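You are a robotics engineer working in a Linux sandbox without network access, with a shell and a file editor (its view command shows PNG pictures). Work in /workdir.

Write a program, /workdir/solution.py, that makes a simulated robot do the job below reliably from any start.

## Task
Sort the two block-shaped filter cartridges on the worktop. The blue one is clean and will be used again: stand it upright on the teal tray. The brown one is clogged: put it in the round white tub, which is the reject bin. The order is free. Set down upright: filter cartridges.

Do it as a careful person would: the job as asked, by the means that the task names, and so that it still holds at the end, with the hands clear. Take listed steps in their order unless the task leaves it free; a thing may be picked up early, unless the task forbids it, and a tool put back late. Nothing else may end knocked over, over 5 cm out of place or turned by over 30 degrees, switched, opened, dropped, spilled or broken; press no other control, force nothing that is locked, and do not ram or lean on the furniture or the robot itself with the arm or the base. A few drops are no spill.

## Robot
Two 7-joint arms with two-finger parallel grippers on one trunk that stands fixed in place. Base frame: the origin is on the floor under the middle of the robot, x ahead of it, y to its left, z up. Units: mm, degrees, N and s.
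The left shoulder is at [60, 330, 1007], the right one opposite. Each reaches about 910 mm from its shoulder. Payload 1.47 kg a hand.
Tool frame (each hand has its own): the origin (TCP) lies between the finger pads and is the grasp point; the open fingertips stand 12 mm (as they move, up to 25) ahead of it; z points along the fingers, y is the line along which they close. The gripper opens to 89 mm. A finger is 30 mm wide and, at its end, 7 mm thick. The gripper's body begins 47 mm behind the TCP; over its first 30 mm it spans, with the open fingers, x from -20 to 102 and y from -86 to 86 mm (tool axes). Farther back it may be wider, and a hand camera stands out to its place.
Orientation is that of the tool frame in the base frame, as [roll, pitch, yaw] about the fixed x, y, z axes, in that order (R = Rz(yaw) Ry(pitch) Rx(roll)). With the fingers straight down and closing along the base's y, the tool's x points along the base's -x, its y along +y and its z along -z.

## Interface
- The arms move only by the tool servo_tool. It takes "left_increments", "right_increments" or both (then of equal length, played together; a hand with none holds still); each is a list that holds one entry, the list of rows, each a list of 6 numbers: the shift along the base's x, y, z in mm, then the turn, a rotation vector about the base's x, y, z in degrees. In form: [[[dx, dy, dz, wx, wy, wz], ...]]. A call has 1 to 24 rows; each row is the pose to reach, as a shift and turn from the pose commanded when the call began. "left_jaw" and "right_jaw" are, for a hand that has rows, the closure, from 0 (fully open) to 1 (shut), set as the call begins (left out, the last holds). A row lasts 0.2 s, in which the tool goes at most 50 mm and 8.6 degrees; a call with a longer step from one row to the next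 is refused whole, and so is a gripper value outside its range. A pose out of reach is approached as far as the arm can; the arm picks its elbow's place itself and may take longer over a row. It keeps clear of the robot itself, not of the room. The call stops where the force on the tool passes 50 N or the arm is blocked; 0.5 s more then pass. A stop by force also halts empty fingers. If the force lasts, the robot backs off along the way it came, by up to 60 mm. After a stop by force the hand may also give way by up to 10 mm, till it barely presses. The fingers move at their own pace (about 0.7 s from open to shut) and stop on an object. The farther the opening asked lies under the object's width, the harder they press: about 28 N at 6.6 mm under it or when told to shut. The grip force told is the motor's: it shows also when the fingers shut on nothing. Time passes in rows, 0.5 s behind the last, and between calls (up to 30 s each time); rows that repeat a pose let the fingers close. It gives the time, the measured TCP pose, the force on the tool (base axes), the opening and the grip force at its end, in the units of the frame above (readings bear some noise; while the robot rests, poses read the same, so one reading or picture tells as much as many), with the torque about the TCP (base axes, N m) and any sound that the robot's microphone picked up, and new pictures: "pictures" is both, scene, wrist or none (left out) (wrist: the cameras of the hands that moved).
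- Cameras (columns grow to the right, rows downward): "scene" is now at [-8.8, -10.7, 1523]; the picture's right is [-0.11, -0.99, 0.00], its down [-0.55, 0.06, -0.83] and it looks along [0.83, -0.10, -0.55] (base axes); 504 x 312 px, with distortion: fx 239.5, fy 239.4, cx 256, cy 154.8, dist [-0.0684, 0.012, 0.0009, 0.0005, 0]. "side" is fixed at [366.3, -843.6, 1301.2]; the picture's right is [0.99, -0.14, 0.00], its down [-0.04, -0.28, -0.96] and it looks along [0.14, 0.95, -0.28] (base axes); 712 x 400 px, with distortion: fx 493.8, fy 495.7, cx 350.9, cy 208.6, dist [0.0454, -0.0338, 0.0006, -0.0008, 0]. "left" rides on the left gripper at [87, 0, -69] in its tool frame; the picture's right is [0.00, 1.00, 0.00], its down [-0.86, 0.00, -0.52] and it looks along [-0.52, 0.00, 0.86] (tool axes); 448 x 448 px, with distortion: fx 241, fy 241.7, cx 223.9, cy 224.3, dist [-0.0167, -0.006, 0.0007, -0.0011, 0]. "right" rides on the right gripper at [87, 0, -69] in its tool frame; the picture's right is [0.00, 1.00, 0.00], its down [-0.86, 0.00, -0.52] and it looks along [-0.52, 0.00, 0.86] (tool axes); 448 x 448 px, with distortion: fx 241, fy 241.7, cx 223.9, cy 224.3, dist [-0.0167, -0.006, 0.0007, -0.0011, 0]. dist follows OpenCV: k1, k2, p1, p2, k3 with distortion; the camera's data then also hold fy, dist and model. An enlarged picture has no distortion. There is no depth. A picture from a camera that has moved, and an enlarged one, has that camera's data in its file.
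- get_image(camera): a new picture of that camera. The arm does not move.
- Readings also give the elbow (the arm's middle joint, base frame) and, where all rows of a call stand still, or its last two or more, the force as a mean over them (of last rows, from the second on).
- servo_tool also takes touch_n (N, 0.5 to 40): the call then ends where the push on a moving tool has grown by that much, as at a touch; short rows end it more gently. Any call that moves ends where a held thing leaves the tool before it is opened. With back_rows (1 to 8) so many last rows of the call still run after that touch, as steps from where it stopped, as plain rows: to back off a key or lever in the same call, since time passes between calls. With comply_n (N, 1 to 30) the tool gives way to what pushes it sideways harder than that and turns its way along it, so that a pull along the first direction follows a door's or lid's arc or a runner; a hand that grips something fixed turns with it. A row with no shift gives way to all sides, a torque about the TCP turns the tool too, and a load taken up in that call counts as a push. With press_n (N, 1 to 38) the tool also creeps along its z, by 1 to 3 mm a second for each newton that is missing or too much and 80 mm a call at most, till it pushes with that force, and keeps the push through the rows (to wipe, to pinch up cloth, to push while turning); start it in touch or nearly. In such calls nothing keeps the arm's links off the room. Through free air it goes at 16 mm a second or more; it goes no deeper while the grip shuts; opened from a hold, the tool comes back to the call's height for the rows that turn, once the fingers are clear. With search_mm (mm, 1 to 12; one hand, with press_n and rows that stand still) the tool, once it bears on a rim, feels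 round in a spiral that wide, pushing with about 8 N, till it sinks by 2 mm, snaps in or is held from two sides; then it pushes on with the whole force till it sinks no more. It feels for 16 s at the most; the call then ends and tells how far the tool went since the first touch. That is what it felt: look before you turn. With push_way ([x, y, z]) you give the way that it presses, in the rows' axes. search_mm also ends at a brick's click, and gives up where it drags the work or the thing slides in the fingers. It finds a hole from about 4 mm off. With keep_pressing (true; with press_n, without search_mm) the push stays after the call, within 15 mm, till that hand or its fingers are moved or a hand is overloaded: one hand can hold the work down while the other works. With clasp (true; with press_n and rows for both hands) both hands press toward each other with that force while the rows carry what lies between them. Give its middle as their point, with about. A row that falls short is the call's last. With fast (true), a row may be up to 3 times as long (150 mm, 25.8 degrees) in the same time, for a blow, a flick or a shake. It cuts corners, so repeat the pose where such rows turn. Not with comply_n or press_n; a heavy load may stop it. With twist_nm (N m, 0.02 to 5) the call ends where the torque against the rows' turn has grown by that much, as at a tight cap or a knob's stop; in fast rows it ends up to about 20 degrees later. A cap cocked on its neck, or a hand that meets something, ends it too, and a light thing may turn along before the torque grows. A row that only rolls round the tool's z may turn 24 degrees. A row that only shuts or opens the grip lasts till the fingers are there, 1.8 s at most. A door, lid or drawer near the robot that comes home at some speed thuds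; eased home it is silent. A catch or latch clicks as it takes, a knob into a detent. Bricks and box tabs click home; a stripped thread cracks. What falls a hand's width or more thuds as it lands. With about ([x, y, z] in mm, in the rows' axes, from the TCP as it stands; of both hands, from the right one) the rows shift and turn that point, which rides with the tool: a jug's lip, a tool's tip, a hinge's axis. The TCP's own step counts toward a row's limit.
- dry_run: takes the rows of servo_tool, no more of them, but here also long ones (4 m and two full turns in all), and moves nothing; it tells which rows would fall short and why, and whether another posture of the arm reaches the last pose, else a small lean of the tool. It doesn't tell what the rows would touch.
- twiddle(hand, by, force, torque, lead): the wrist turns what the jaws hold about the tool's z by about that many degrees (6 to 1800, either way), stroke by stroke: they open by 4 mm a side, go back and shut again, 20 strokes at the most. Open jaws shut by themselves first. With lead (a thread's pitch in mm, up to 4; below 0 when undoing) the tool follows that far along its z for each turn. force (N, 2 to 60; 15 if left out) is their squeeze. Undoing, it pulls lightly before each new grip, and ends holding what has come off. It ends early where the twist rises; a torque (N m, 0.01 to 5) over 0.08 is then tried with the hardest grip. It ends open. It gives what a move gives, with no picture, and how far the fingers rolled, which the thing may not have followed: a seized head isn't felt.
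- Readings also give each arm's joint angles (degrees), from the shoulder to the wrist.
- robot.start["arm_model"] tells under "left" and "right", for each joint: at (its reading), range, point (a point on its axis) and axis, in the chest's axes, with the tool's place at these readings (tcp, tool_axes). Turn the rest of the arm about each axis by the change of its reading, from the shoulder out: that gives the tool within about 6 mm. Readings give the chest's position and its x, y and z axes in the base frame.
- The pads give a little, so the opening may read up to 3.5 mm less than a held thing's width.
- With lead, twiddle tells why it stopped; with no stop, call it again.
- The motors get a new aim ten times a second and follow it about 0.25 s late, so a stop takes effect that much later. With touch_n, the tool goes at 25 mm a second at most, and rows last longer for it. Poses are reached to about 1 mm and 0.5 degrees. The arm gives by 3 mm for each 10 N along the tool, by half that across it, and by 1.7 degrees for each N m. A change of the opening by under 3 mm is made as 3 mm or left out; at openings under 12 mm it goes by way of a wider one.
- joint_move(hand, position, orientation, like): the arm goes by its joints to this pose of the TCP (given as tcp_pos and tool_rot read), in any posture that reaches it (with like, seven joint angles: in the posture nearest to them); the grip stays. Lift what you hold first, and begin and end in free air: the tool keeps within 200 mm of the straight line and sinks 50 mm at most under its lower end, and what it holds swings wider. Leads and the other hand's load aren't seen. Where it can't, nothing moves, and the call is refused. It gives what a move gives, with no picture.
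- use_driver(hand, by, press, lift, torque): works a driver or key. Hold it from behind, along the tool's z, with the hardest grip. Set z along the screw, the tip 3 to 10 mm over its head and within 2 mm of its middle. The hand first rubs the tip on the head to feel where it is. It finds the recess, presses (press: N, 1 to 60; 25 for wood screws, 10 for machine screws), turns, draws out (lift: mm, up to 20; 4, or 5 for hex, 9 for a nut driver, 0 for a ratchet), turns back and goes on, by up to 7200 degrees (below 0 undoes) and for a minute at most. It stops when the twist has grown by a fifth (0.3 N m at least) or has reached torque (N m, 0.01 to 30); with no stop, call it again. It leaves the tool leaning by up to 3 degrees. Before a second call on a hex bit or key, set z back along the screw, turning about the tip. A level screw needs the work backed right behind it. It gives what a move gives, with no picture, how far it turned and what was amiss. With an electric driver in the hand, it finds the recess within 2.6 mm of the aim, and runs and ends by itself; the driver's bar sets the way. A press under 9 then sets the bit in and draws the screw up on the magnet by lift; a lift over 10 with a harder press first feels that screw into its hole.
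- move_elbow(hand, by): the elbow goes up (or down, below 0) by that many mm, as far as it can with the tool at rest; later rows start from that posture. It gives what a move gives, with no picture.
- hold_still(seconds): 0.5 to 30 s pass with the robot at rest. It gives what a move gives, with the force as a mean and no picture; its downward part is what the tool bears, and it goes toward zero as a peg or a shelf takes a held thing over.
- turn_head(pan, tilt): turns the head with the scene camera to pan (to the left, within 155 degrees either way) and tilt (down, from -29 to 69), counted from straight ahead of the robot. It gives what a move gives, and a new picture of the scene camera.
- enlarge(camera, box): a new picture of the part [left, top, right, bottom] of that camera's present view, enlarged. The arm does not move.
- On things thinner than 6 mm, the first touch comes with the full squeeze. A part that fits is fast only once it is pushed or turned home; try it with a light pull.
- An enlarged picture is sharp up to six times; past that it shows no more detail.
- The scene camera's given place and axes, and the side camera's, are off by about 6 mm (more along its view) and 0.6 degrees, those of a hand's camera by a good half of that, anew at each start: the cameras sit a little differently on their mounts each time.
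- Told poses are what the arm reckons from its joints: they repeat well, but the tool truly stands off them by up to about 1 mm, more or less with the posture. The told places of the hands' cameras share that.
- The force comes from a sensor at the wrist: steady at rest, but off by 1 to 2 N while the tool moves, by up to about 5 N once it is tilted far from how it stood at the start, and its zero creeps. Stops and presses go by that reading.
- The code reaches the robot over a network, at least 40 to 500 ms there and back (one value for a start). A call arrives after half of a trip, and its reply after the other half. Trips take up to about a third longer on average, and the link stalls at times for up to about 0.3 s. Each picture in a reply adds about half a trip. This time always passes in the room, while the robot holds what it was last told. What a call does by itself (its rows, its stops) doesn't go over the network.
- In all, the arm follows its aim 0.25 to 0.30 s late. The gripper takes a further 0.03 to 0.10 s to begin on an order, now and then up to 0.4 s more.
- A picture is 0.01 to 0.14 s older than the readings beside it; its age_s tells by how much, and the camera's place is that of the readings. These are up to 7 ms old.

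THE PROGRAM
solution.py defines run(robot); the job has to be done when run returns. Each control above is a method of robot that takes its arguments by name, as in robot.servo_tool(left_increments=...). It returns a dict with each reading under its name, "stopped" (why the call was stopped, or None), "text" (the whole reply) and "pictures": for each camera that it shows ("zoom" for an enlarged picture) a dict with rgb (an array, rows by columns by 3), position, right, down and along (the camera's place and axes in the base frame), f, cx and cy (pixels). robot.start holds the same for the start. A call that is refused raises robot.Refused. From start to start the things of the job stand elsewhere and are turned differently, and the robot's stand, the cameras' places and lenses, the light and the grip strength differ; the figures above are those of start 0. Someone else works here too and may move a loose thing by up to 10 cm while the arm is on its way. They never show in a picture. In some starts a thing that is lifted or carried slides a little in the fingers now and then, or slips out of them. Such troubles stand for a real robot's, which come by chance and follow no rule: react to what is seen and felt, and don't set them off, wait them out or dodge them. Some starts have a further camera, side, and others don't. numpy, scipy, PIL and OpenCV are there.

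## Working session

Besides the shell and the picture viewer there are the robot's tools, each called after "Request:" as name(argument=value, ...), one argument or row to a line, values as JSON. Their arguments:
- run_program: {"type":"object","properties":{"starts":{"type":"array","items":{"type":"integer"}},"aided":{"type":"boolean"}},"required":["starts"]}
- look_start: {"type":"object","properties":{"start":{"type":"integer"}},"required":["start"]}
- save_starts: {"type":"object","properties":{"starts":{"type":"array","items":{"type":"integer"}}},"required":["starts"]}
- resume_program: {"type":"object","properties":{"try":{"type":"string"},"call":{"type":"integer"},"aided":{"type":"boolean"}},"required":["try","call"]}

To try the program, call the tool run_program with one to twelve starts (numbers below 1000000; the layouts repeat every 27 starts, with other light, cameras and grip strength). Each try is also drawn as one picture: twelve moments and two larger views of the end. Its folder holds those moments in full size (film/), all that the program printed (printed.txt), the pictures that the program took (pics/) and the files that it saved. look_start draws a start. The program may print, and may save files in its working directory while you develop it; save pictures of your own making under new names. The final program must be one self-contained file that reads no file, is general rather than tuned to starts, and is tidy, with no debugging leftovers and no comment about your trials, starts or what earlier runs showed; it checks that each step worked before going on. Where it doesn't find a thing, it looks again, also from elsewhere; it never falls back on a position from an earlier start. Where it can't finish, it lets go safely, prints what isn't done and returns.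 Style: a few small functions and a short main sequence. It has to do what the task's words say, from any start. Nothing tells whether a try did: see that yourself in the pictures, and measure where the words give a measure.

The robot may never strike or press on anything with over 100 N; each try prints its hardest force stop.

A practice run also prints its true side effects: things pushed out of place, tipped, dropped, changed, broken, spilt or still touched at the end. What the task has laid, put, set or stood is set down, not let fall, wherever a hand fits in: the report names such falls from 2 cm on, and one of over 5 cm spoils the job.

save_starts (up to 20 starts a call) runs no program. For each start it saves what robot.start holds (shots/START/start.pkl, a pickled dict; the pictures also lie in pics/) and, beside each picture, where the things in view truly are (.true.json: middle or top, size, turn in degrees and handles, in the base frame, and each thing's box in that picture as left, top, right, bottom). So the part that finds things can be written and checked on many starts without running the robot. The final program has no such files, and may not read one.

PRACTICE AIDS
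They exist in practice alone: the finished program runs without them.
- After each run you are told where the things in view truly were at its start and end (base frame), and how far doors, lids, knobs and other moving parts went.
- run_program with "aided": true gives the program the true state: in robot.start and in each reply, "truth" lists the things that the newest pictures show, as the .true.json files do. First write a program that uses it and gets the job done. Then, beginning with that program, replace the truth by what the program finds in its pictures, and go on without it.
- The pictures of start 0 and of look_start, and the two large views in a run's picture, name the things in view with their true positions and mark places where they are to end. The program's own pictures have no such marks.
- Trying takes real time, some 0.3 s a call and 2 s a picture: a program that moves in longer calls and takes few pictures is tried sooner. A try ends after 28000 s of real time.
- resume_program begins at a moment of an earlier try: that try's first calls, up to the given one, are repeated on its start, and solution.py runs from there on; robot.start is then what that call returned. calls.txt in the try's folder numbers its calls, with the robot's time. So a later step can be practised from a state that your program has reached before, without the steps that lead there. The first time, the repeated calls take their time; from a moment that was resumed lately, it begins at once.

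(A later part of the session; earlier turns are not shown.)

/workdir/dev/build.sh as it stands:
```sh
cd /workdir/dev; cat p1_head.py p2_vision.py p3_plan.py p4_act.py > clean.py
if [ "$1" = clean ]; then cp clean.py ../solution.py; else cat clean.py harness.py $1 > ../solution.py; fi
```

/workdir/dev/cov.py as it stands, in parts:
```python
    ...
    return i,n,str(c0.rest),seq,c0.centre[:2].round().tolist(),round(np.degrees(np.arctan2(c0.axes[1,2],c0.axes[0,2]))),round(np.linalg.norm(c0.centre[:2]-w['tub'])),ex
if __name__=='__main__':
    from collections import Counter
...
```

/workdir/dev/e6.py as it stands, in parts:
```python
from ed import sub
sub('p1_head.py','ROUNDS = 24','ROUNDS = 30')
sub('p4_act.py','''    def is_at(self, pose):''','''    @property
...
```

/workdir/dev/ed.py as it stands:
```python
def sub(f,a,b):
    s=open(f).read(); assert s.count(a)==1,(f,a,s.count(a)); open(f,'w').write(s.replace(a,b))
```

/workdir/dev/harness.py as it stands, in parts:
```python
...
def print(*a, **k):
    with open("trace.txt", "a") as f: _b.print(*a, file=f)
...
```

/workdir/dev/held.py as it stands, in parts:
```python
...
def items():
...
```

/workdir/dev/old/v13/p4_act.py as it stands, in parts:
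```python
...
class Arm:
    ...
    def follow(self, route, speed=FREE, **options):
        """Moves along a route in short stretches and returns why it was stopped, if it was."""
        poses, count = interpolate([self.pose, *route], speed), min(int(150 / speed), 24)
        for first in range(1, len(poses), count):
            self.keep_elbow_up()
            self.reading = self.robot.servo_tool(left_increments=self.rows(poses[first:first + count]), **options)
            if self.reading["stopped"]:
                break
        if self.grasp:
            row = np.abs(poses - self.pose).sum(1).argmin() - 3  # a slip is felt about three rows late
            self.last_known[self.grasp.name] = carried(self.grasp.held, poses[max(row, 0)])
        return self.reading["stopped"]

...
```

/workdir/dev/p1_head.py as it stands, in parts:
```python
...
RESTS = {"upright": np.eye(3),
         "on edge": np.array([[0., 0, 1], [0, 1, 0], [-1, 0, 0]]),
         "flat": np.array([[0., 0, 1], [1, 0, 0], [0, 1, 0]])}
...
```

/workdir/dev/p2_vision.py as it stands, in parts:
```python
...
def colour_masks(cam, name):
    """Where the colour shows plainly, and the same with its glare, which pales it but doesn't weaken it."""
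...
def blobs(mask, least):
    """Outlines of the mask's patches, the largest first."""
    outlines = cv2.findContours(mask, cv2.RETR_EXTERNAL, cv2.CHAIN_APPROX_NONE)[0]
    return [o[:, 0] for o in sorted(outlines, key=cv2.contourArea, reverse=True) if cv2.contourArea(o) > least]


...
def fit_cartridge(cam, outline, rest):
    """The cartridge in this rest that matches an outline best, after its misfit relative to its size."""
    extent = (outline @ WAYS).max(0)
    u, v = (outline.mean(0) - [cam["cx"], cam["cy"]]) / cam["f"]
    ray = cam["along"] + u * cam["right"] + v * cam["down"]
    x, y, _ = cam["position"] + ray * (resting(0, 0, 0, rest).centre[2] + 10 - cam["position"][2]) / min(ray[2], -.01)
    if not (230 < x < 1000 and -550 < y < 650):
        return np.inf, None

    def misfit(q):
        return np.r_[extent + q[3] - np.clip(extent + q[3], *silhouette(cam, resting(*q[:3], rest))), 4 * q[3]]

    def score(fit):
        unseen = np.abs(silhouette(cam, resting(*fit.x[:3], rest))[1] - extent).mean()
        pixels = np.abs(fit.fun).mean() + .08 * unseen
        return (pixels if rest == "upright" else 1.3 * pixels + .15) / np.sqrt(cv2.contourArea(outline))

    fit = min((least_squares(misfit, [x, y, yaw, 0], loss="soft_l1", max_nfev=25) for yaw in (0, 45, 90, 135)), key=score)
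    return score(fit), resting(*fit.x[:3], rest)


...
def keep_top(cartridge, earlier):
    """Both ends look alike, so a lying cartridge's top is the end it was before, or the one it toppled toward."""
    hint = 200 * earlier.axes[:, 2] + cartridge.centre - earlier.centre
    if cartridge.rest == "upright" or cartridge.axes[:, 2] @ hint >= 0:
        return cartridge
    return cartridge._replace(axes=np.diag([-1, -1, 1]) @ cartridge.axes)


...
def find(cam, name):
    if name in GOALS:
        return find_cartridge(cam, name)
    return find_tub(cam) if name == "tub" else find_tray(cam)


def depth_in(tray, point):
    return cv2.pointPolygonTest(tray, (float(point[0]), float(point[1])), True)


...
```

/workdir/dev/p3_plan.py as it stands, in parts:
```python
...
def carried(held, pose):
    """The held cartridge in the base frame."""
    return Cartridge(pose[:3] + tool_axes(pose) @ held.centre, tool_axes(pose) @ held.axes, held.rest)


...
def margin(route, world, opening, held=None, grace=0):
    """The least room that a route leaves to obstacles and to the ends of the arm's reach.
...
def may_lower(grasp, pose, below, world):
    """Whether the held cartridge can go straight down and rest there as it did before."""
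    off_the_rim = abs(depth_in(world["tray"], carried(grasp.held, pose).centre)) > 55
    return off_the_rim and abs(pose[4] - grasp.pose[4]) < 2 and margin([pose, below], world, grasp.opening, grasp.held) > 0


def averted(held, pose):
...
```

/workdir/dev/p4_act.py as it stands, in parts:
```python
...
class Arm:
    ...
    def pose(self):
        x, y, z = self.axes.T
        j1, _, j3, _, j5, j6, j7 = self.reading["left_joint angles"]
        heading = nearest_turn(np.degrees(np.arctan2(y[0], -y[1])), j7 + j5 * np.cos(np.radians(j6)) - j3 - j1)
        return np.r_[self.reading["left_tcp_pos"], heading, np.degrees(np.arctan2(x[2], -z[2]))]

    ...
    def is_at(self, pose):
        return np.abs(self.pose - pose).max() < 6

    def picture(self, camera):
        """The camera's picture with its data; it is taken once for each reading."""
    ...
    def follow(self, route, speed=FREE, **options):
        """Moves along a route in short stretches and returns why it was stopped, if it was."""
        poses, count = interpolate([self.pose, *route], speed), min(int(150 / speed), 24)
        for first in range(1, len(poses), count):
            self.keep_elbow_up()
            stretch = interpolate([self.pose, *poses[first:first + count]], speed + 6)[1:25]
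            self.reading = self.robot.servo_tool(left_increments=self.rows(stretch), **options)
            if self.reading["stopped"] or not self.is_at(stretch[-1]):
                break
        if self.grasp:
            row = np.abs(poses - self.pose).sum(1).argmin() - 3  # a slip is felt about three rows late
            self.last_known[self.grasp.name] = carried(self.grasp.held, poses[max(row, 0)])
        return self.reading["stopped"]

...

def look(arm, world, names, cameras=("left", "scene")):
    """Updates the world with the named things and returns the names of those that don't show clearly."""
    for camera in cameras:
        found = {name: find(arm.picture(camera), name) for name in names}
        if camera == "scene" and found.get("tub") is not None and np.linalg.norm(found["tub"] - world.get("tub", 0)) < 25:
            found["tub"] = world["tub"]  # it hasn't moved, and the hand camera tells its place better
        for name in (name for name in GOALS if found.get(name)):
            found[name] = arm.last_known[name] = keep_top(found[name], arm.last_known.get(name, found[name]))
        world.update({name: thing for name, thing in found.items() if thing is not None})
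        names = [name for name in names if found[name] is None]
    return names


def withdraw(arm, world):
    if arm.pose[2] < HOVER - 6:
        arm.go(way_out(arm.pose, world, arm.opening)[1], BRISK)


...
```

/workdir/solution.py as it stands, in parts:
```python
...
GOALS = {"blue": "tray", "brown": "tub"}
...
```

```bash
cd /workdir/dev; cat > e7.py <<'EOF'
from ed import sub
sub('p4_act.py','''            if self.reading["stopped"] or not self.is_at(stretch[-1]):''','''            if self.reading["stopped"]:''')
s=open('p4_act.py').read(); i=s.index('def look('); j=s.index('def withdraw')
s=s[:i]+'''def look(arm, world, names, cameras=("left", "scene")):
    """Updates the world with the named things and returns the names of those that don't show clearly."""
    missing = list(names)
    for camera, name in product(cameras, names):
        thing = find(arm.picture(camera), name) if name in missing else None
        if thing is None:
            continue
        if name in GOALS:
            thing = arm.last_known[name] = keep_top(thing, arm.last_known.get(name, thing))
        elif (camera, name) == ("scene", "tub") and np.linalg.norm(thing - world.get("tub", 0)) < 25:
            thing = world["tub"]  # it hasn't moved, and the hand camera tells its place better
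        world[name] = thing
        missing.remove(name)
    return missing


'''+s[j:]
open('p4_act.py','w').write(s)
sub('p2_vision.py','''    fit = min((least_squares(misfit, [x, y, yaw, 0], loss="soft_l1", max_nfev=25) for yaw in (0, 45, 90, 135)), key=score)
''','''    fits = [least_squares(misfit, [x, y, yaw, 0], loss="soft_l1", max_nfev=25) for yaw in (0, 45, 90, 135)]
    fit = min(fits, key=score)
''')
sub('p3_plan.py','''    off_the_rim = abs(depth_in(world["tray"], carried(grasp.held, pose).centre)) > 55
    return off_the_rim and abs(pose[4] - grasp.pose[4]) < 2 and margin([pose, below], world, grasp.opening, grasp.held) > 0
''','''    off_the_rim = abs(depth_in(world["tray"], carried(grasp.held, pose).centre)) > 55
    plumb = abs(pose[4] - grasp.pose[4]) < 2
    return off_the_rim and plumb and margin([pose, below], world, grasp.opening, grasp.held) > 0
''')
EOF
python3 e7.py; sh build.sh clean; awk 'length>120{print FILENAME": "FNR": "length}' ../solution.py; wc -l ../solution.py; python3 -m pyflakes ../solution.py 2>&1 | head; sed -n '/^def withdraw/,$p' ../solution.py
```

```text
850 ../solution.py
python3.13: No module named pyflakes
def withdraw(arm, world):
    if arm.pose[2] < HOVER - 6:
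        arm.go(way_out(arm.pose, world, arm.opening)[1], BRISK)


def survey(arm, world):
    """Looks from one place after another till everything is found."""
    withdraw(arm, world)
    missing = in_the_open(world)
    for view in lookouts(world):
        room, route = free_route(arm.pose, view, world, arm.opening)
        if room >= min(margin([arm.pose], world, arm.opening), TIGHT):
            arm.go(route)
        missing = look(arm, world, missing)
        if not missing:
            return
    for name in missing:
        world.pop(name, None)
    if {"tub", "tray"} & set(missing):
        raise Stuck(f"can't find the {' or the '.join(missing)}")


def choose(arm, world, names):
    """The best plan for one of the cartridges; failing a direct one, to stand it up or to lay it aside first."""
    for stopover in (None, "worktop", "aside"):
        options = [plan for name in names if name in world
                   for plan in islice(plans(name, stopover or GOALS[name], arm.pose, world), 10)]
        for plan in sorted(options, key=lambda option: -option.score):
            if arm.reaches([*plan.approach, plan.grasp.pose, *plan.delivery]):
                return plan
    return None


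def close_in(arm, world, plan):
    """Brings the open hand right over a cartridge, going after it if it was moved; returns goal and grasp."""
    name = plan.grasp.name
    for _ in range(4):
        arm.go(plan.approach, left_jaw=1 - plan.grasp.opening / FULL_OPENING)
        plan = None if name in look(arm, world, [name, "tub"]) else choose(arm, world, [name])
        if plan is None:
            raise Trouble(f"the {name} cartridge isn't as it was seen")
        if np.abs(plan.approach[-1] - arm.pose).max() < 25:
            break
    arm.go([*plan.approach, poised(plan.grasp)], SLOW, touch_n=10, left_jaw=1 - plan.grasp.opening / FULL_OPENING)
    missing = look(arm, world, [name], ["left"])
    shift, grasp = best((-np.linalg.norm(g.pose - plan.grasp.pose), g) for g in grasps(name, world[name]))
    if missing or -shift > 15 or grasp.held.rest != plan.grasp.held.rest:
        raise Trouble(f"the {name} cartridge isn't under the hand")
    return plan.goal, grasp


def sight_load(arm):
    return find_held(arm.picture("left"), arm.grasp, arm.pose[:3], arm.axes)


def straddle(arm, pose):
    """Lowers the open fingers; if one lands on the cartridge, they try again a little to the side."""
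    above = drawn_up(pose, arm.pose[2] - 8)
    for shift in np.outer((0, 4, -4), np.r_[tool_axes(pose)[:, 1], 0, 0]):
        arm.follow([above + shift, pose + shift], GENTLE, touch_n=6)
        if arm.is_at(pose + shift):
            return
        above = drawn_up(pose, arm.pose[2] + 12)
        arm.go([above + shift], GENTLE)
    raise Trouble("something is in the way of the fingers")


def grip(arm, world, grasp):
    """Shuts the fingers on the cartridge and notes how the camera sees it there."""
    straddle(arm, grasp.pose)
    arm.set_jaws(0)
    arm.grasp = grasp
    if abs(arm.opening - np.abs(grasp.held.axes[1]) @ CARTRIDGE) > 5:
        arm.release()
        raise Trouble(f"the fingers missed the {grasp.name} cartridge")
    del world[grasp.name]
    world["placed"].discard(grasp.name)
    seen = sight_load(arm)
    arm.held_bias = np.zeros(3) if seen is None else (seen - grasp.held.centre) * [1, 0, 1]
    arm.camera_shift -= 0 if seen is None else seen[1]


def holds_well(arm):
    """Updates where the cartridge sits in the hand, and tells whether enough of it is between the fingers."""
    if not arm.is_loaded:
        raise Trouble(f"the {arm.grasp.name} cartridge slipped out of the fingers")
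    seen = sight_load(arm)
    if seen is not None:
        arm.grasp = arm.grasp._replace(held=arm.grasp.held._replace(centre=(seen - arm.held_bias) * [1, 0, 1]))
    return is_secure(arm.grasp.held)


def touch_down(arm, end):
    """Lowers the held cartridge till it is borne, at about the given pose, and opens the fingers."""
    if not arm.follow([moved(end, up=-20)], CREEP, touch_n=4):
        raise Trouble("nothing bears the cartridge")
    arm.release()


def set_back(arm, pose):
    name = arm.grasp.name
    touch_down(arm, pose)
    raise Trouble(f"the {name} cartridge slid in the fingers and was set down for a new grip")


def pick(arm, world, plan):
    """Takes up the plan's cartridge and returns where it is to go."""
    goal, grasp = close_in(arm, world, plan)
    grip(arm, world, grasp)
    arm.go([lifted(grasp)], SLOW)
    if not holds_well(arm):
        set_back(arm, grasp.pose)
    return goal


def route_to(goal, arm, world):
    delivery = best(deliveries(arm.grasp, arm.pose, goal, world))
    if delivery is None:
        raise Trouble(f"there is no clear way to the {goal}")
    return delivery[1]


def carry(arm, world, route):
    """Follows a route in short legs; a cartridge that slides is set down as soon as there is room under it."""
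    for pose in interpolate([arm.pose, *route], LEG)[1:]:
        if arm.is_at(pose):
            continue
        arm.go([pose], SLOW)
        below = np.r_[pose[:2], arm.grasp.pose[2], pose[3:]]
        if not holds_well(arm) and may_lower(arm.grasp, pose, below, world):
            set_back(arm, below)


def put(arm, world, goal):
    """Carries the held cartridge over in stages, looking at the goal after each, and stands it there."""
    name = arm.grasp.name
    for stage in (1, 2, 3):
        carry(arm, world, route_to(goal, arm, world)[:stage])
        if goal == "tub" and not is_secure(arm.grasp.held):
            raise Trouble(f"the {name} cartridge has slid too far to be lowered into the tub")
        if goal in world:
            look(arm, world, [goal])
    *way, end = route_to(goal, arm, world)
    carry(arm, world, way)
    arm.go([way[-1] + (end - way[-1]) * (1 - 25 / (way[-1] - end)[2]), moved(end, up=24)], GENTLE, touch_n=8)
    touch_down(arm, end)
    if goal == GOALS[name]:
        world["placed"].add(name)
    withdraw(arm, world)
    look(arm, world, [name], ["left"])


def choose_drag(arm, world):
    drag = best(drag for name in unsorted(world) if name in world for drag in drags(name, arm.pose, world))
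    if drag is None:
        raise Stuck("there is no cartridge in sight that the hand can get at")
    return drag[1]


def drag_clear(arm, world):
    """Draws a cartridge that the fingers can't get round into the open."""
    arm.go(choose_drag(arm, world)[:-2], left_jaw=1 - READY_OPENING / FULL_OPENING)
    look(arm, world, [*unsorted(world), "tub"], ["left"])
    *approach, pose, end = choose_drag(arm, world)
    arm.go([*approach, drawn_up(pose, pose[2] + 25)], SLOW, touch_n=10, left_jaw=1)
    if not arm.follow([pose, moved(pose, up=-15)], CREEP, touch_n=4):
        raise Trouble("the cartridge isn't under the fingertips")
    arm.follow([arm.pose + end - pose], GENTLE, press_n=6, push_way=[0, 0, -1])


def let_go(arm, world):
    """Sets down whatever is still held and takes the hand up out of the way."""
    if arm.is_loaded:
        with suppress(Trouble):
            put(arm, world, "worktop")
    if arm.is_loaded:
        arm.follow([moved(arm.pose, up=WORKTOP + 25 - arm.pose[2])], GENTLE, touch_n=5)
        arm.release()
    arm.grasp = None
    with suppress(Trouble):
        withdraw(arm, world)


def take_a_step(arm, world):
    plan = choose(arm, world, unsorted(world))
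    if plan is None:
        drag_clear(arm, world)
    elif plan.goal not in world and np.abs(plan.delivery[-1] - plan.grasp.pose).max() < 15:
        raise Stuck(f"the {GOALS[plan.grasp.name]} is out of reach")
    else:
        put(arm, world, pick(arm, world, plan))


def run(robot):
    arm, world, stuck = Arm(robot), {"placed": set()}, 0
    clear_the_view(robot)
    for _ in range(ROUNDS):
        try:
            survey(arm, world)
            if not unsorted(world):
                break
            take_a_step(arm, world)
        except (Trouble, robot.Refused) as trouble:
            print(f"Starting over: {trouble}.")
            let_go(arm, world)
            stuck += isinstance(trouble, Stuck)
            if stuck == 3:
                break
    for name in unsorted(world):
        print(f"Not done: the {name} cartridge wasn't seen standing upright at its place, the {GOALS[name]}.")
```

Request:
run_program(
  starts=[100,101,102,103,104,105,106,107,108,109,110,111],
)

```text
start 100: the program ran to its end; ended at 445 s after 384 calls; force stops 0; side effects: none; picture: runs/018_start100/film.png
truly, at the start (base frame, mm): filter cartridge middle [473.0, 405.0, 960.0], turned -109.0 degrees; meal tray middle [691.0, -236.0, 920.0], turned 10.0 degrees; clogged filter cartridge middle [521.0, 83.0, 960.0], turned -161.0 degrees; plastic tub middle [766.0, 178.0, 980.0], turned -170.0 degrees
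truly, at the end (base frame, mm): filter cartridge middle [671.0, -241.0, 965.0], turned 137.0 degrees; meal tray middle [691.0, -236.0, 920.0], turned 10.0 degrees; clogged filter cartridge middle [188.0, -13.0, 88.0], turned -22.0 degrees; plastic tub middle [766.0, 178.0, 980.0], turned -170.0 degrees; crockery cupboard cutlery drawer middle [642.0, -25.0, 749.0], slid to 0.0 (shut 0.0, open 440.0)
truly, parts that move: coffee maker lid turns from 0 (shut) to 88 (open) degrees: -0 at the start, -0 to -0 on the way, -0 at the end; coffee maker power switch turns from 0 (shut) to 50 (open) degrees: -0 at the start, -0 to -0 on the way, -0 at the end; crockery cupboard cutlery drawer slides from 0 (shut) to 440 (open) mm: 0 at the start, 0 to 0 on the way, 0 at the end; toaster browning dial turns from 0 (shut) to 250 (open) degrees: 100 at the start, 100 to 100 on the way, 100 at the end; toaster cancel button slides from 0 (shut) to 2 (open) mm: -0 at the start, -0 to -0 on the way, -0 at the end
Starting over: the brown cartridge slid in the fingers and was set down for a new grip.
Starting over: the brown cartridge slid in the fingers and was set down for a new grip.
Starting over: the brown cartridge slipped out of the fingers.
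Starting over: stopped in row 4 (left hand): the held thing left the tool; the commanded pose is now the measured one.
Starting over: the blue cartridge slid in the fingers and was set down for a new grip.
Starting over: the blue cartridge slid in the fingers and was set down for a new grip.
Starting over: there is no cartridge in sight that the hand can get at.
Starting over: there is no cartridge in sight that the hand can get at.
Starting over: there is no cartridge in sight that the hand can get at.
Not done: the brown cartridge wasn't seen standing upright at its place, the tub.

start 101: the program ran to its end; ended at 143 s after 104 calls; force stops 0; side effects: none; picture: runs/018_start101/film.png
truly, at the start (base frame, mm): filter cartridge middle [503.0, 302.0, 960.0], turned -84.0 degrees; meal tray middle [601.0, -150.0, 922.0], turned -143.0 degrees; clogged filter cartridge middle [482.0, 176.0, 960.0], turned -53.0 degrees; plastic tub middle [715.0, 277.0, 980.0], turned -5.0 degrees
truly, at the end (base frame, mm): filter cartridge middle [619.0, -165.0, 967.0], turned -42.0 degrees; meal tray middle [601.0, -150.0, 922.0], turned -143.0 degrees; clogged filter cartridge middle [739.0, 275.0, 964.0], turned -4.0 degrees; plastic tub middle [715.0, 277.0, 980.0], turned -5.0 degrees; coffee maker power switch middle [177.0, 604.0, 926.0], turned to -0.0 degrees (shut 0.0, open 50.0)
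truly, parts that move: coffee maker power switch turns from 0 (shut) to 50 (open) degrees: -0 at the start, -0 to -0 on the way, -0 at the end; crockery cupboard cutlery drawer slides from 0 (shut) to 440 (open) mm: 0 at the start, 0 to 0 on the way, 0 at the end; toaster browning dial turns from 0 (shut) to 250 (open) degrees: 100 at the start, 100 to 100 on the way, 100 at the end

start 102: the program ran to its end; ended at 305 s after 210 calls; force stops 0; side effects: none; picture: runs/018_start102/film.png
truly, at the start (base frame, mm): filter cartridge middle [573.0, 448.0, 960.0], turned -63.0 degrees; meal tray middle [649.0, -247.0, 922.0], turned -96.0 degrees; clogged filter cartridge middle [460.0, 71.0, 960.0], turned 104.0 degrees; plastic tub middle [796.0, 166.0, 980.0], turned 9.0 degrees
truly, at the end (base frame, mm): filter cartridge middle [648.0, -248.0, 967.0], turned 46.0 degrees; meal tray middle [649.0, -247.0, 922.0], turned -96.0 degrees; clogged filter cartridge middle [805.0, 163.0, 964.0], turned 168.0 degrees; plastic tub middle [796.0, 166.0, 980.0], turned 9.0 degrees; coffee maker lid middle [92.0, 668.0, 1152.0], turned to -0.0 degrees (shut 0.0, open 88.0); coffee maker power switch middle [127.0, 554.0, 926.0], turned to -0.0 degrees (shut 0.0, open 50.0)
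truly, parts that move: coffee maker lid turns from 0 (shut) to 88 (open) degrees: -0 at the start, -0 to -0 on the way, -0 at the end; coffee maker power switch turns from 0 (shut) to 50 (open) degrees: -0 at the start, -0 to -0 on the way, -0 at the end; toaster browning dial turns from 0 (shut) to 250 (open) degrees: 100 at the start, 100 to 100 on the way, 100 at the end; toaster cancel button slides from 0 (shut) to 2 (open) mm: -0 at the start, -0 to -0 on the way, -0 at the end; toaster lever slides from 0 (shut) to 76 (open) mm: -0 at the start, -0 to -0 on the way, -0 at the end; crockery cupboard cutlery drawer slides from 0 (shut) to 440 (open) mm: 0 at the start, 0 to 0 on the way, 0 at the end
Starting over: the blue cartridge slipped out of the fingers.
Starting over: the brown cartridge slid in the fingers and was set down for a new grip.
Starting over: the brown cartridge slid in the fingers and was set down for a new grip.

start 103: the program ran to its end; ended at 223 s after 159 calls; force stops 0; side effects: none; picture: runs/018_start103/film.png
truly, at the start (base frame, mm): filter cartridge middle [493.0, 3.0, 960.0], turned 160.0 degrees; meal tray middle [744.0, -185.0, 920.0], turned 89.0 degrees; clogged filter cartridge middle [569.0, 112.0, 960.0], turned 1.0 degrees; plastic tub middle [836.0, 184.0, 980.0], turned 82.0 degrees
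truly, at the end (base frame, mm): filter cartridge middle [744.0, -204.0, 965.0], turned 142.0 degrees; meal tray middle [744.0, -185.0, 920.0], turned 89.0 degrees; clogged filter cartridge middle [858.0, 178.0, 964.0], turned -11.0 degrees; plastic tub middle [836.0, 184.0, 980.0], turned 82.0 degrees; two-handled beaker middle [651.0, 566.0, 1416.0], turned -45.0 degrees; coffee maker lid middle [92.0, 668.0, 1152.0], turned to -0.0 degrees (shut 0.0, open 88.0); mug middle [290.0, 808.0, 1399.0], turned 68.0 degrees; coffee maker power switch middle [127.0, 554.0, 926.0], turned to -0.0 degrees (shut 0.0, open 50.0); toaster browning dial middle [666.0, 628.0, 948.0], turned to 100.0 degrees (shut 0.0, open 250.0)
truly, parts that move: coffee maker lid turns from 0 (shut) to 88 (open) degrees: -0 at the start, -0 to -0 on the way, -0 at the end; coffee maker power switch turns from 0 (shut) to 50 (open) degrees: -0 at the start, -0 to -0 on the way, -0 at the end; toaster browning dial turns from 0 (shut) to 250 (open) degrees: 100 at the start, 100 to 100 on the way, 100 at the end; crockery cupboard cutlery drawer slides from 0 (shut) to 440 (open) mm: 0 at the start, 0 to 0 on the way, 0 at the end
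Starting over: the blue cartridge slid in the fingers and was set down for a new grip.
Starting over: the brown cartridge slid in the fingers and was set down for a new grip.

start 104: the program ran to its end; ended at 1052 s after 533 calls; force stops 0; side effects: none; picture: runs/018_start104/film.png
truly, at the start (base frame, mm): filter cartridge middle [464.0, 187.0, 960.0], turned 28.0 degrees; meal tray middle [672.0, -144.0, 920.0], turned -6.0 degrees; clogged filter cartridge middle [644.0, 103.0, 960.0], turned 150.0 degrees; plastic tub middle [679.0, 335.0, 980.0], turned -93.0 degrees
truly, at the end (base frame, mm): filter cartridge middle [659.0, -120.0, 965.0], turned -37.0 degrees; meal tray middle [672.0, -144.0, 920.0], turned -6.0 degrees; clogged filter cartridge middle [644.0, 103.0, 960.0], turned 150.0 degrees; plastic tub middle [679.0, 335.0, 980.0], turned -93.0 degrees; crockery cupboard cutlery drawer middle [592.0, -25.0, 749.0], slid to 0.0 (shut 0.0, open 440.0); toaster plug middle [949.0, 375.0, 1165.0], turned -90.0 degrees
truly, parts that move: coffee maker lid turns from 0 (shut) to 88 (open) degrees: -0 at the start, -0 to -0 on the way, -0 at the end; coffee maker power switch turns from 0 (shut) to 50 (open) degrees: -0 at the start, -0 to -0 on the way, -0 at the end; toaster browning dial turns from 0 (shut) to 250 (open) degrees: 100 at the start, 100 to 100 on the way, 100 at the end; crockery cupboard cutlery drawer slides from 0 (shut) to 440 (open) mm: 0 at the start, 0 to 0 on the way, 0 at the end
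Starting over: the blue cartridge isn't under the hand.
Starting over: the blue cartridge isn't under the hand.
Starting over: the brown cartridge isn't under the hand.
Starting over: the brown cartridge isn't under the hand.
Starting over: the brown cartridge isn't under the hand.
Starting over: the brown cartridge isn't under the hand.
Starting over: the brown cartridge isn't under the hand.
Starting over: the brown cartridge isn't under the hand.
Starting over: the brown cartridge isn't under the hand.
Starting over: the brown cartridge isn't under the hand.
Starting over: the brown cartridge isn't under the hand.
Starting over: the brown cartridge isn't under the hand.
Starting over: the brown cartridge isn't under the hand.
Starting over: the brown cartridge isn't under the hand.
Starting over: the brown cartridge isn't under the hand.
Starting over: the brown cartridge isn't under the hand.
Starting over: the brown cartridge isn't under the hand.
Starting over: the brown cartridge isn't under the hand.
Starting over: the brown cartridge isn't under the hand.
Starting over: the brown cartridge isn't under the hand.
Starting over: the brown cartridge isn't under the hand.
Starting over: the brown cartridge isn't under the hand.
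Starting over: the brown cartridge isn't under the hand.
Starting over: the brown cartridge isn't under the hand.
Starting over: the brown cartridge isn't under the hand.
Starting over: the brown cartridge isn't under the hand.
Starting over: the brown cartridge isn't under the hand.
Starting over: the brown cartridge isn't under the hand.
Starting over: the brown cartridge isn't under the hand.
Not done: the brown cartridge wasn't seen standing upright at its place, the tub.

start 105: the program ran to its end; ended at 687 s after 516 calls; force stops 0; side effects: spent cartridge on the floor; picture: runs/018_start105/film.png
truly, at the start (base frame, mm): filter cartridge middle [459.0, 353.0, 960.0], turned 96.0 degrees; meal tray middle [743.0, -183.0, 920.0], turned -4.0 degrees; clogged filter cartridge middle [496.0, 64.0, 960.0], turned -151.0 degrees; plastic tub middle [853.0, 159.0, 980.0], turned 91.0 degrees
truly, at the end (base frame, mm): filter cartridge middle [754.0, -202.0, 965.0], turned 142.0 degrees; meal tray middle [743.0, -183.0, 920.0], turned -3.0 degrees; clogged filter cartridge middle [264.0, 234.0, 17.0], turned -134.0 degrees; plastic tub middle [855.0, 158.0, 980.0], turned 91.0 degrees
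truly, parts that move: coffee maker lid turns from 0 (shut) to 88 (open) degrees: -0 at the start, -0 to -0 on the way, -0 at the end; coffee maker power switch turns from 0 (shut) to 50 (open) degrees: -0 at the start, -0 to -0 on the way, -0 at the end; toaster browning dial turns from 0 (shut) to 250 (open) degrees: 100 at the start, 100 to 100 on the way, 100 at the end; toaster cancel button slides from 0 (shut) to 2 (open) mm: -0 at the start, -0 to -0 on the way, -0 at the end; crockery cupboard cutlery drawer slides from 0 (shut) to 440 (open) mm: 0 at the start, 0 to 0 on the way, 0 at the end
Starting over: the brown cartridge slipped out of the fingers.
Starting over: the brown cartridge slipped out of the fingers.
Starting over: the brown cartridge slipped out of the fingers.
Starting over: the brown cartridge slipped out of the fingers.
Starting over: the brown cartridge slipped out of the fingers.
Starting over: the brown cartridge slipped out of the fingers.
Starting over: the brown cartridge slipped out of the fingers.
Starting over: the brown cartridge slipped out of the fingers.
Starting over: the brown cartridge slid in the fingers and was set down for a new grip.
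Starting over: nothing bears the cartridge.
Starting over: there is no cartridge in sight that the hand can get at.
Starting over: there is no cartridge in sight that the hand can get at.
Starting over: there is no cartridge in sight that the hand can get at.
Not done: the brown cartridge wasn't seen standing upright at its place, the tub.

start 106: the program ran to its end; ended at 172 s after 112 calls; force stops 0; side effects: none; picture: runs/018_start106/film.png
truly, at the start (base frame, mm): filter cartridge middle [664.0, 313.0, 960.0], turned -19.0 degrees; meal tray middle [739.0, -147.0, 920.0], turned -2.0 degrees; clogged filter cartridge middle [449.0, -59.0, 960.0], turned -166.0 degrees; plastic tub middle [848.0, 190.0, 980.0], turned 0.0 degrees
truly, at the end (base frame, mm): filter cartridge middle [750.0, -148.0, 965.0], turned -35.0 degrees; meal tray middle [739.0, -147.0, 920.0], turned -2.0 degrees; clogged filter cartridge middle [876.0, 185.0, 964.0], turned 170.0 degrees; plastic tub middle [848.0, 190.0, 980.0], turned 0.0 degrees; two-handled beaker middle [651.0, 566.0, 1416.0], turned -45.0 degrees; coffee maker lid middle [92.0, 668.0, 1152.0], turned to -0.0 degrees (shut 0.0, open 88.0); mug middle [290.0, 808.0, 1399.0], turned 68.0 degrees; coffee maker power switch middle [127.0, 554.0, 926.0], turned to -0.0 degrees (shut 0.0, open 50.0)
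truly, parts that move: coffee maker lid turns from 0 (shut) to 88 (open) degrees: -0 at the start, -0 to -0 on the way, -0 at the end; coffee maker power switch turns from 0 (shut) to 50 (open) degrees: -0 at the start, -0 to -0 on the way, -0 at the end; toaster browning dial turns from 0 (shut) to 250 (open) degrees: 100 at the start, 100 to 100 on the way, 100 at the end; toaster cancel button slides from 0 (shut) to 2 (open) mm: -0 at the start, -0 to -0 on the way, -0 at the end; toaster lever slides from 0 (shut) to 76 (open) mm: -0 at the start, -0 to -0 on the way, -0 at the end; crockery cupboard cutlery drawer slides from 0 (shut) to 440 (open) mm: 0 at the start, 0 to 0 on the way, 0 at the end

start 107: the program ran to its end; ended at 173 s after 112 calls; force stops 0; side effects: none; picture: runs/018_start107/film.png
truly, at the start (base frame, mm): filter cartridge middle [458.0, 423.0, 960.0], turned -1.0 degrees; meal tray middle [632.0, -231.0, 922.0], turned -18.0 degrees; clogged filter cartridge middle [496.0, 75.0, 960.0], turned -92.0 degrees; plastic tub middle [672.0, 203.0, 980.0], turned -65.0 degrees
truly, at the end (base frame, mm): filter cartridge middle [551.0, -177.0, 966.0], turned -46.0 degrees; meal tray middle [632.0, -231.0, 922.0], turned -18.0 degrees; clogged filter cartridge middle [625.0, 201.0, 964.0], turned -13.0 degrees; plastic tub middle [617.0, 205.0, 980.0], turned -64.0 degrees; coffee maker lid middle [142.0, 668.0, 1152.0], turned to -0.0 degrees (shut 0.0, open 88.0); coffee maker power switch middle [177.0, 554.0, 926.0], turned to -0.0 degrees (shut 0.0, open 50.0); coffee carafe middle [162.0, 634.0, 1003.0], turned 0.0 degrees; mug middle [340.0, 808.0, 1399.0], turned 68.0 degrees
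truly, parts that move: coffee maker lid turns from 0 (shut) to 88 (open) degrees: -0 at the start, -0 to -0 on the way, -0 at the end; coffee maker power switch turns from 0 (shut) to 50 (open) degrees: -0 at the start, -0 to -0 on the way, -0 at the end; crockery cupboard cutlery drawer slides from 0 (shut) to 440 (open) mm: 0 at the start, 0 to 0 on the way, 0 at the end; toaster browning dial turns from 0 (shut) to 250 (open) degrees: 100 at the start, 100 to 100 on the way, 100 at the end; toaster cancel button slides from 0 (shut) to 2 (open) mm: -0 at the start, -0 to -0 on the way, -0 at the end; kettle lid turns from 0 (shut) to 82 (open) degrees: -0 at the start, -0 to -0 on the way, -0 at the end

start 108: the program ran to its end; ended at 156 s after 105 calls; force stops 0; side effects: none; picture: runs/018_start108/film.png
truly, at the start (base frame, mm): filter cartridge middle [598.0, 275.0, 960.0], turned 25.0 degrees; meal tray middle [621.0, -93.0, 920.0], turned 95.0 degrees; clogged filter cartridge middle [497.0, 250.0, 960.0], turned 121.0 degrees; plastic tub middle [778.0, 335.0, 980.0], turned 88.0 degrees
truly, at the end (base frame, mm): filter cartridge middle [622.0, -91.0, 965.0], turned -37.0 degrees; meal tray middle [621.0, -93.0, 920.0], turned 95.0 degrees; clogged filter cartridge middle [799.0, 339.0, 964.0], turned -179.0 degrees; plastic tub middle [778.0, 335.0, 980.0], turned 88.0 degrees; two-handled beaker middle [701.0, 566.0, 1416.0], turned -45.0 degrees; coffee maker lid middle [142.0, 668.0, 1152.0], turned to -0.0 degrees (shut 0.0, open 88.0); coffee maker power switch middle [177.0, 554.0, 926.0], turned to -0.0 degrees (shut 0.0, open 50.0); coffee carafe middle [162.0, 634.0, 1003.0], turned 0.0 degrees
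truly, parts that move: coffee maker lid turns from 0 (shut) to 88 (open) degrees: -0 at the start, -0 to -0 on the way, -0 at the end; coffee maker power switch turns from 0 (shut) to 50 (open) degrees: -0 at the start, -0 to -0 on the way, -0 at the end; toaster browning dial turns from 0 (shut) to 250 (open) degrees: 100 at the start, 100 to 100 on the way, 100 at the end; crockery cupboard cutlery drawer slides from 0 (shut) to 440 (open) mm: 0 at the start, 0 to 0 on the way, 0 at the end; toaster lever slides from 0 (shut) to 76 (open) mm: -0 at the start, -0 to -0 on the way, -0 at the end

start 109: the program ran to its end; ended at 151 s after 107 calls; force stops 0; side effects: none; picture: runs/018_start109/film.png
truly, at the start (base frame, mm): filter cartridge middle [475.0, 478.0, 960.0], turned 57.0 degrees; meal tray middle [661.0, -27.0, 920.0], turned 26.0 degrees; clogged filter cartridge middle [507.0, 303.0, 960.0], turned -39.0 degrees; plastic tub middle [700.0, 440.0, 980.0], turned -6.0 degrees
truly, at the end (base frame, mm): filter cartridge middle [662.0, -27.0, 965.0], turned -31.0 degrees; meal tray middle [661.0, -27.0, 920.0], turned 26.0 degrees; clogged filter cartridge middle [708.0, 438.0, 964.0], turned 9.0 degrees; plastic tub middle [700.0, 440.0, 980.0], turned -6.0 degrees; two-handled beaker middle [601.0, 616.0, 1416.0], turned -45.0 degrees
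truly, parts that move: toaster browning dial turns from 0 (shut) to 250 (open) degrees: 100 at the start, 100 to 100 on the way, 100 at the end; crockery cupboard cutlery drawer slides from 0 (shut) to 440 (open) mm: 0 at the start, 0 to 0 on the way, 0 at the end; toaster lever slides from 0 (shut) to 76 (open) mm: -0 at the start, -0 to -0 on the way, -0 at the end; toaster cancel button slides from 0 (shut) to 2 (open) mm: -0 at the start, -0 to -0 on the way, -0 at the end; coffee maker power switch turns from 0 (shut) to 50 (open) degrees: -0 at the start, -0 to -0 on the way, -0 at the end

start 110: the program ran to its end; ended at 356 s after 210 calls; force stops 0; side effects: none; picture: runs/018_start110/film.png
truly, at the start (base frame, mm): filter cartridge middle [622.0, 307.0, 960.0], turned -78.0 degrees; meal tray middle [585.0, -102.0, 920.0], turned -145.0 degrees; clogged filter cartridge middle [471.0, 220.0, 960.0], turned 53.0 degrees; plastic tub middle [770.0, 371.0, 980.0], turned 0.0 degrees
truly, at the end (base frame, mm): filter cartridge middle [587.0, -106.0, 965.0], turned -40.0 degrees; meal tray middle [585.0, -102.0, 920.0], turned -145.0 degrees; clogged filter cartridge middle [793.0, 371.0, 964.0], turned 3.0 degrees; plastic tub middle [770.0, 371.0, 980.0], turned 0.0 degrees; coffee maker lid middle [142.0, 718.0, 1152.0], turned to -0.0 degrees (shut 0.0, open 88.0); coffee maker power switch middle [177.0, 604.0, 926.0], turned to -0.0 degrees (shut 0.0, open 50.0)
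truly, parts that move: coffee maker lid turns from 0 (shut) to 88 (open) degrees: -0 at the start, -0 to -0 on the way, -0 at the end; coffee maker power switch turns from 0 (shut) to 50 (open) degrees: -0 at the start, -0 to -0 on the way, -0 at the end; crockery cupboard cutlery drawer slides from 0 (shut) to 440 (open) mm: 0 at the start, 0 to 0 on the way, 0 at the end; toaster browning dial turns from 0 (shut) to 250 (open) degrees: 100 at the start, 100 to 100 on the way, 100 at the end; toaster cancel button slides from 0 (shut) to 2 (open) mm: -0 at the start, -0 to -0 on the way, -0 at the end; toaster lever slides from 0 (shut) to 76 (open) mm: -0 at the start, -0 to -0 on the way, -0 at the end
Starting over: the brown cartridge slid in the fingers and was set down for a new grip.
Starting over: the blue cartridge slid in the fingers and was set down for a new grip.

start 111: the program ran to its end; ended at 167 s after 113 calls; force stops 0; side effects: none; picture: runs/018_start111/film.png
truly, at the start (base frame, mm): filter cartridge middle [405.0, 167.0, 960.0], turned 15.0 degrees; meal tray middle [463.0, -154.0, 920.0], turned 84.0 degrees; clogged filter cartridge middle [552.0, 334.0, 960.0], turned 57.0 degrees; plastic tub middle [752.0, 234.0, 980.0], turned -60.0 degrees
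truly, at the end (base frame, mm): filter cartridge middle [460.0, -144.0, 965.0], turned -50.0 degrees; meal tray middle [463.0, -154.0, 920.0], turned 84.0 degrees; clogged filter cartridge middle [753.0, 215.0, 964.0], turned -9.0 degrees; plastic tub middle [752.0, 234.0, 980.0], turned -60.0 degrees
truly, parts that move: crockery cupboard cutlery drawer slides from 0 (shut) to 440 (open) mm: 0 at the start, 0 to 0 on the way, 0 at the end; toaster browning dial turns from 0 (shut) to 250 (open) degrees: 100 at the start, 100 to 100 on the way, 100 at the end; toaster cancel button slides from 0 (shut) to 2 (open) mm: -0 at the start, -0 to -0 on the way, -0 at the end
```

```bash
cd /workdir/runs; ls 018_start104 | head; ls 018_start104/pics | sed -n '1,60p' | grep png | tr '\n' ' '; echo; head -c 1500 018_start104/calls.txt; echo; cat 018_start104/pics/$(ls 018_start104/pics | grep left.json | sed -n 3p) | head -c 700
```

```text
calls.txt
film
film.png
pics
printed.txt
solution.py
000_left.png 000_right.png 000_scene.png 000_side.png 002_scene.png 017_left.png 018_scene.png 027_left.png 028_scene.png 032_left.png 039_left.png 040_scene.png 049_left.png 050_scene.png 054_left.png 061_left.png 062_scene.png 070_left.png 072_scene.png 076_left.png 080_left.png 082_left.png 084_left.png 085_scene.png 087_left.png 090_left.png 092_left.png 095_left.png 096_scene.png 102_left.png 
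1 4.0 s servo_tool
2 5.6 s turn_head
3 7.6 s servo_tool
4 9.4 s servo_tool
5 11.2 s servo_tool
6 13.1 s servo_tool
7 14.9 s servo_tool
8 16.1 s move_elbow
9 17.9 s servo_tool
10 19.2 s move_elbow
11 21.0 s servo_tool
12 22.3 s move_elbow
13 23.9 s servo_tool
14 24.4 s get_image
15 26.4 s get_image
16 30.0 s dry_run
17 31.8 s servo_tool
18 33.2 s move_elbow
19 34.9 s servo_tool
20 36.8 s move_elbow
21 38.0 s servo_tool
22 38.4 s get_image
23 40.1 s get_image
24 42.6 s dry_run
25 46.2 s servo_tool
26 46.6 s get_image
27 48.6 s servo_tool
28 50.4 s servo_tool
29 52.2 s servo_tool
30 53.6 s move_elbow
31 55.0 s servo_tool
32 55.4 s get_image
33 57.3 s get_image
34 60.8 s dry_run
35 62.4 s move_elbow
36 64.2 s servo_tool
37 66.1 s servo_tool
38 67.6 s move_elbow
39 68.9 s servo_tool
40 69.3 s get_image
41 71.0 s get_image
42 73.7 s dry_run
43 77.3 s servo_tool
44 77.9 s get_image
45 80.0 s servo_tool
46 82.1 s servo_tool
47 83.9 s servo_tool
48 85.2 s move_elbow
49 86.5 s servo_tool
50 86.9 s get_image
51 88.9 s get_image
52 92.4 s dry_run
53 93.8 s move_elbow
54 95.6 s servo_tool
55 97.5 s servo_tool
56 99.1 s move_elbow
57 100.4 s servo_tool
58 100.9 s get_image
59 102.5 s get_image
60 105.0 s dry_run
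61 108.5 s servo_tool
62 108.9 s get_image
63 113.0 s servo_tool
64 115.2 s servo_tool
65 115.6 s get_image
66 117.5 s servo_tool
67 117.9 s get_image
68 119.6 s servo_tool
69 120.1 s get_image
70 120.8 s get_image
71 124.0 s servo_tool
72 124.5 s get_image
73 127.6 s servo_tool
74
{"position": [475.3, 183.5, 1198.4], "right": [0.47, -0.8827, -0.0016], "down": [-0.8826, -0.47, 0.0155], "along": [-0.0144, -0.0059, -0.9999], "f": 241.0, "cx": 223.9, "cy": 224.3, "fy": 241.7, "dist": [-0.0167, -0.006, 0.0007, -0.0011, 0], "model": "radial", "age_s": 0.09}
```

```bash
cd /workdir/dev; cat > rp.py <<'EOF'
import json,glob,sys
from PIL import Image
exec(open('p1_head.py').read()+open('p2_vision.py').read()+open('p3_plan.py').read())
np.set_printoptions(suppress=True,precision=1,linewidth=200)
def load(f):
    c=json.load(open(f.replace('.png','.json'))); c={k:(np.array(v) if isinstance(v,list) else v) for k,v in c.items()}
    c['rgb']=np.array(Image.open(f).convert('RGB')); return c
def sheet(files,out,w=300,cols=4):
    ims=[]
    for f in files:
        im=cv2.imread(f); im=cv2.resize(im,(w,int(im.shape[0]*w/im.shape[1]))); can=np.zeros((w,w,3),np.uint8); can[:im.shape[0]]=im
        cv2.putText(can,f.split('/')[-1][:-4],(3,14),0,.5,(0,255,255),1); ims.append(can)
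    while len(ims)%cols: ims.append(np.zeros_like(ims[0]))
    cv2.imwrite(out,np.vstack([np.hstack(ims[i:i+cols]) for i in range(0,len(ims),cols)]))
if __name__=='__main__':
    run,name,a,b=sys.argv[1],sys.argv[2],int(sys.argv[3]),int(sys.argv[4])
    for f in sorted(glob.glob(f'../runs/{run}/pics/*_left.png')):
        if not a<=int(f.split('/')[-1].split('_')[0])<=b: continue
        c=load(f); limits=np.array(c['rgb'].shape[1::-1])-2; o=''
        for m in colour_masks(c,name):
            for ol in blobs(m,80)[:2]:
                fits=[(fit_cartridge(c,ol,r)) for r in RESTS]; s,k=min(fits,key=lambda f:f[0])
                o+=f" | A{cv2.contourArea(ol):.0f} in{int(((ol>1)&(ol<limits)).all())} {s:.3f}"+(f" {k.rest[:2]} {k.centre[:2]}" if k else '')
        print(f.split('/')[-1][:4],c['position'].round(),o)
EOF
export OMP_NUM_THREADS=1; python3 rp.py 018_start104 blue 20 78; python3 rp.py 018_start104 brown 120 175
python3 - <<'EOF'
exec(open('/workdir/dev/rp.py').read().split("if __name__")[0])
fs=[f for f in sorted(glob.glob('../runs/018_start104/pics/*_left.png')) if int(f.split('/')[-1][:3]) in (27,32,54,76) or 125<int(f.split('/')[-1][:3])<175]
sheet(fs[:8],'a.png',w=320)
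EOF
```

```text
027_ [ 475.  184. 1198.]  | A5250 in1 0.018 up [465.3 187.7] | A5254 in1 0.019 up [465.3 187.5]
032_ [ 494.  205. 1152.]  | A9119 in1 0.024 on [461.3 183.6] | A9134 in1 0.024 on [461.2 183.4]
039_ [ 438.  401. 1347.]  | A3060 in1 0.006 up [466.4 178. ] | A3175 in1 0.006 up [466.  176.6]
049_ [ 477.  184. 1198.]  | A5273 in1 0.019 up [465.2 187.7] | A5284 in1 0.020 up [465.1 187.4]
054_ [ 495.  204. 1152.]  | A9022 in1 0.024 up [464.5 186.2] | A9047 in1 0.024 on [460.8 184. ]
061_ [ 439.  401. 1348.]  | A3028 in1 0.003 up [466.4 177.3] | A3137 in1 0.006 up [465.7 176.3] | A92 in0 inf
070_ [ 477.  183. 1199.]  | A5264 in1 0.018 up [465.6 187.7] | A5276 in1 0.019 up [465.6 187.6]
076_ [ 494.  205. 1152.]  | A9078 in1 0.024 up [464.7 186.1] | A9104 in1 0.024 on [461.1 183.8]
121_ [ 671.   89. 1152.]  | A8104 in1 0.019 on [640.2 105.4] | A8822 in1 0.021 on [639.6 104.9]
127_ [ 438.  401. 1348.]  | A2703 in1 0.016 up [654.4  92.3] | A2746 in1 0.014 up [654.3  91.6] | A932 in0 inf
133_ [ 624.  111. 1206.]  | A5218 in1 0.020 up [640.9 104.3] | A5273 in1 0.020 up [640.7 104.2]
138_ [ 671.   90. 1152.]  | A8136 in1 0.018 on [640.1 105.7] | A8818 in1 0.023 on [639.5 105.2]
144_ [ 438.  401. 1348.]  | A2726 in1 0.015 up [654.9  91.8] | A2762 in1 0.014 up [654.6  91.7] | A966 in0 inf
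150_ [ 624.  112. 1205.]  | A5208 in1 0.020 up [640.9 104.2] | A5271 in1 0.019 up [640.7 104.2]
155_ [ 670.   90. 1152.]  | A8172 in1 0.019 on [639.9 105.7] | A8837 in1 0.021 on [639.4 105.1]
161_ [ 437.  402. 1348.]  | A2688 in1 0.017 up [654.2  92.1] | A2732 in1 0.013 up [654.2  91.4] | A966 in0 inf
167_ [ 624.  110. 1207.]  | A5226 in1 0.021 up [640.6 104.4] | A5276 in1 0.020 up [640.3 104.3]
172_ [ 671.   90. 1152.]  | A8114 in1 0.018 on [640.  105.5] | A8810 in1 0.024 on [639.5 105. ]
```

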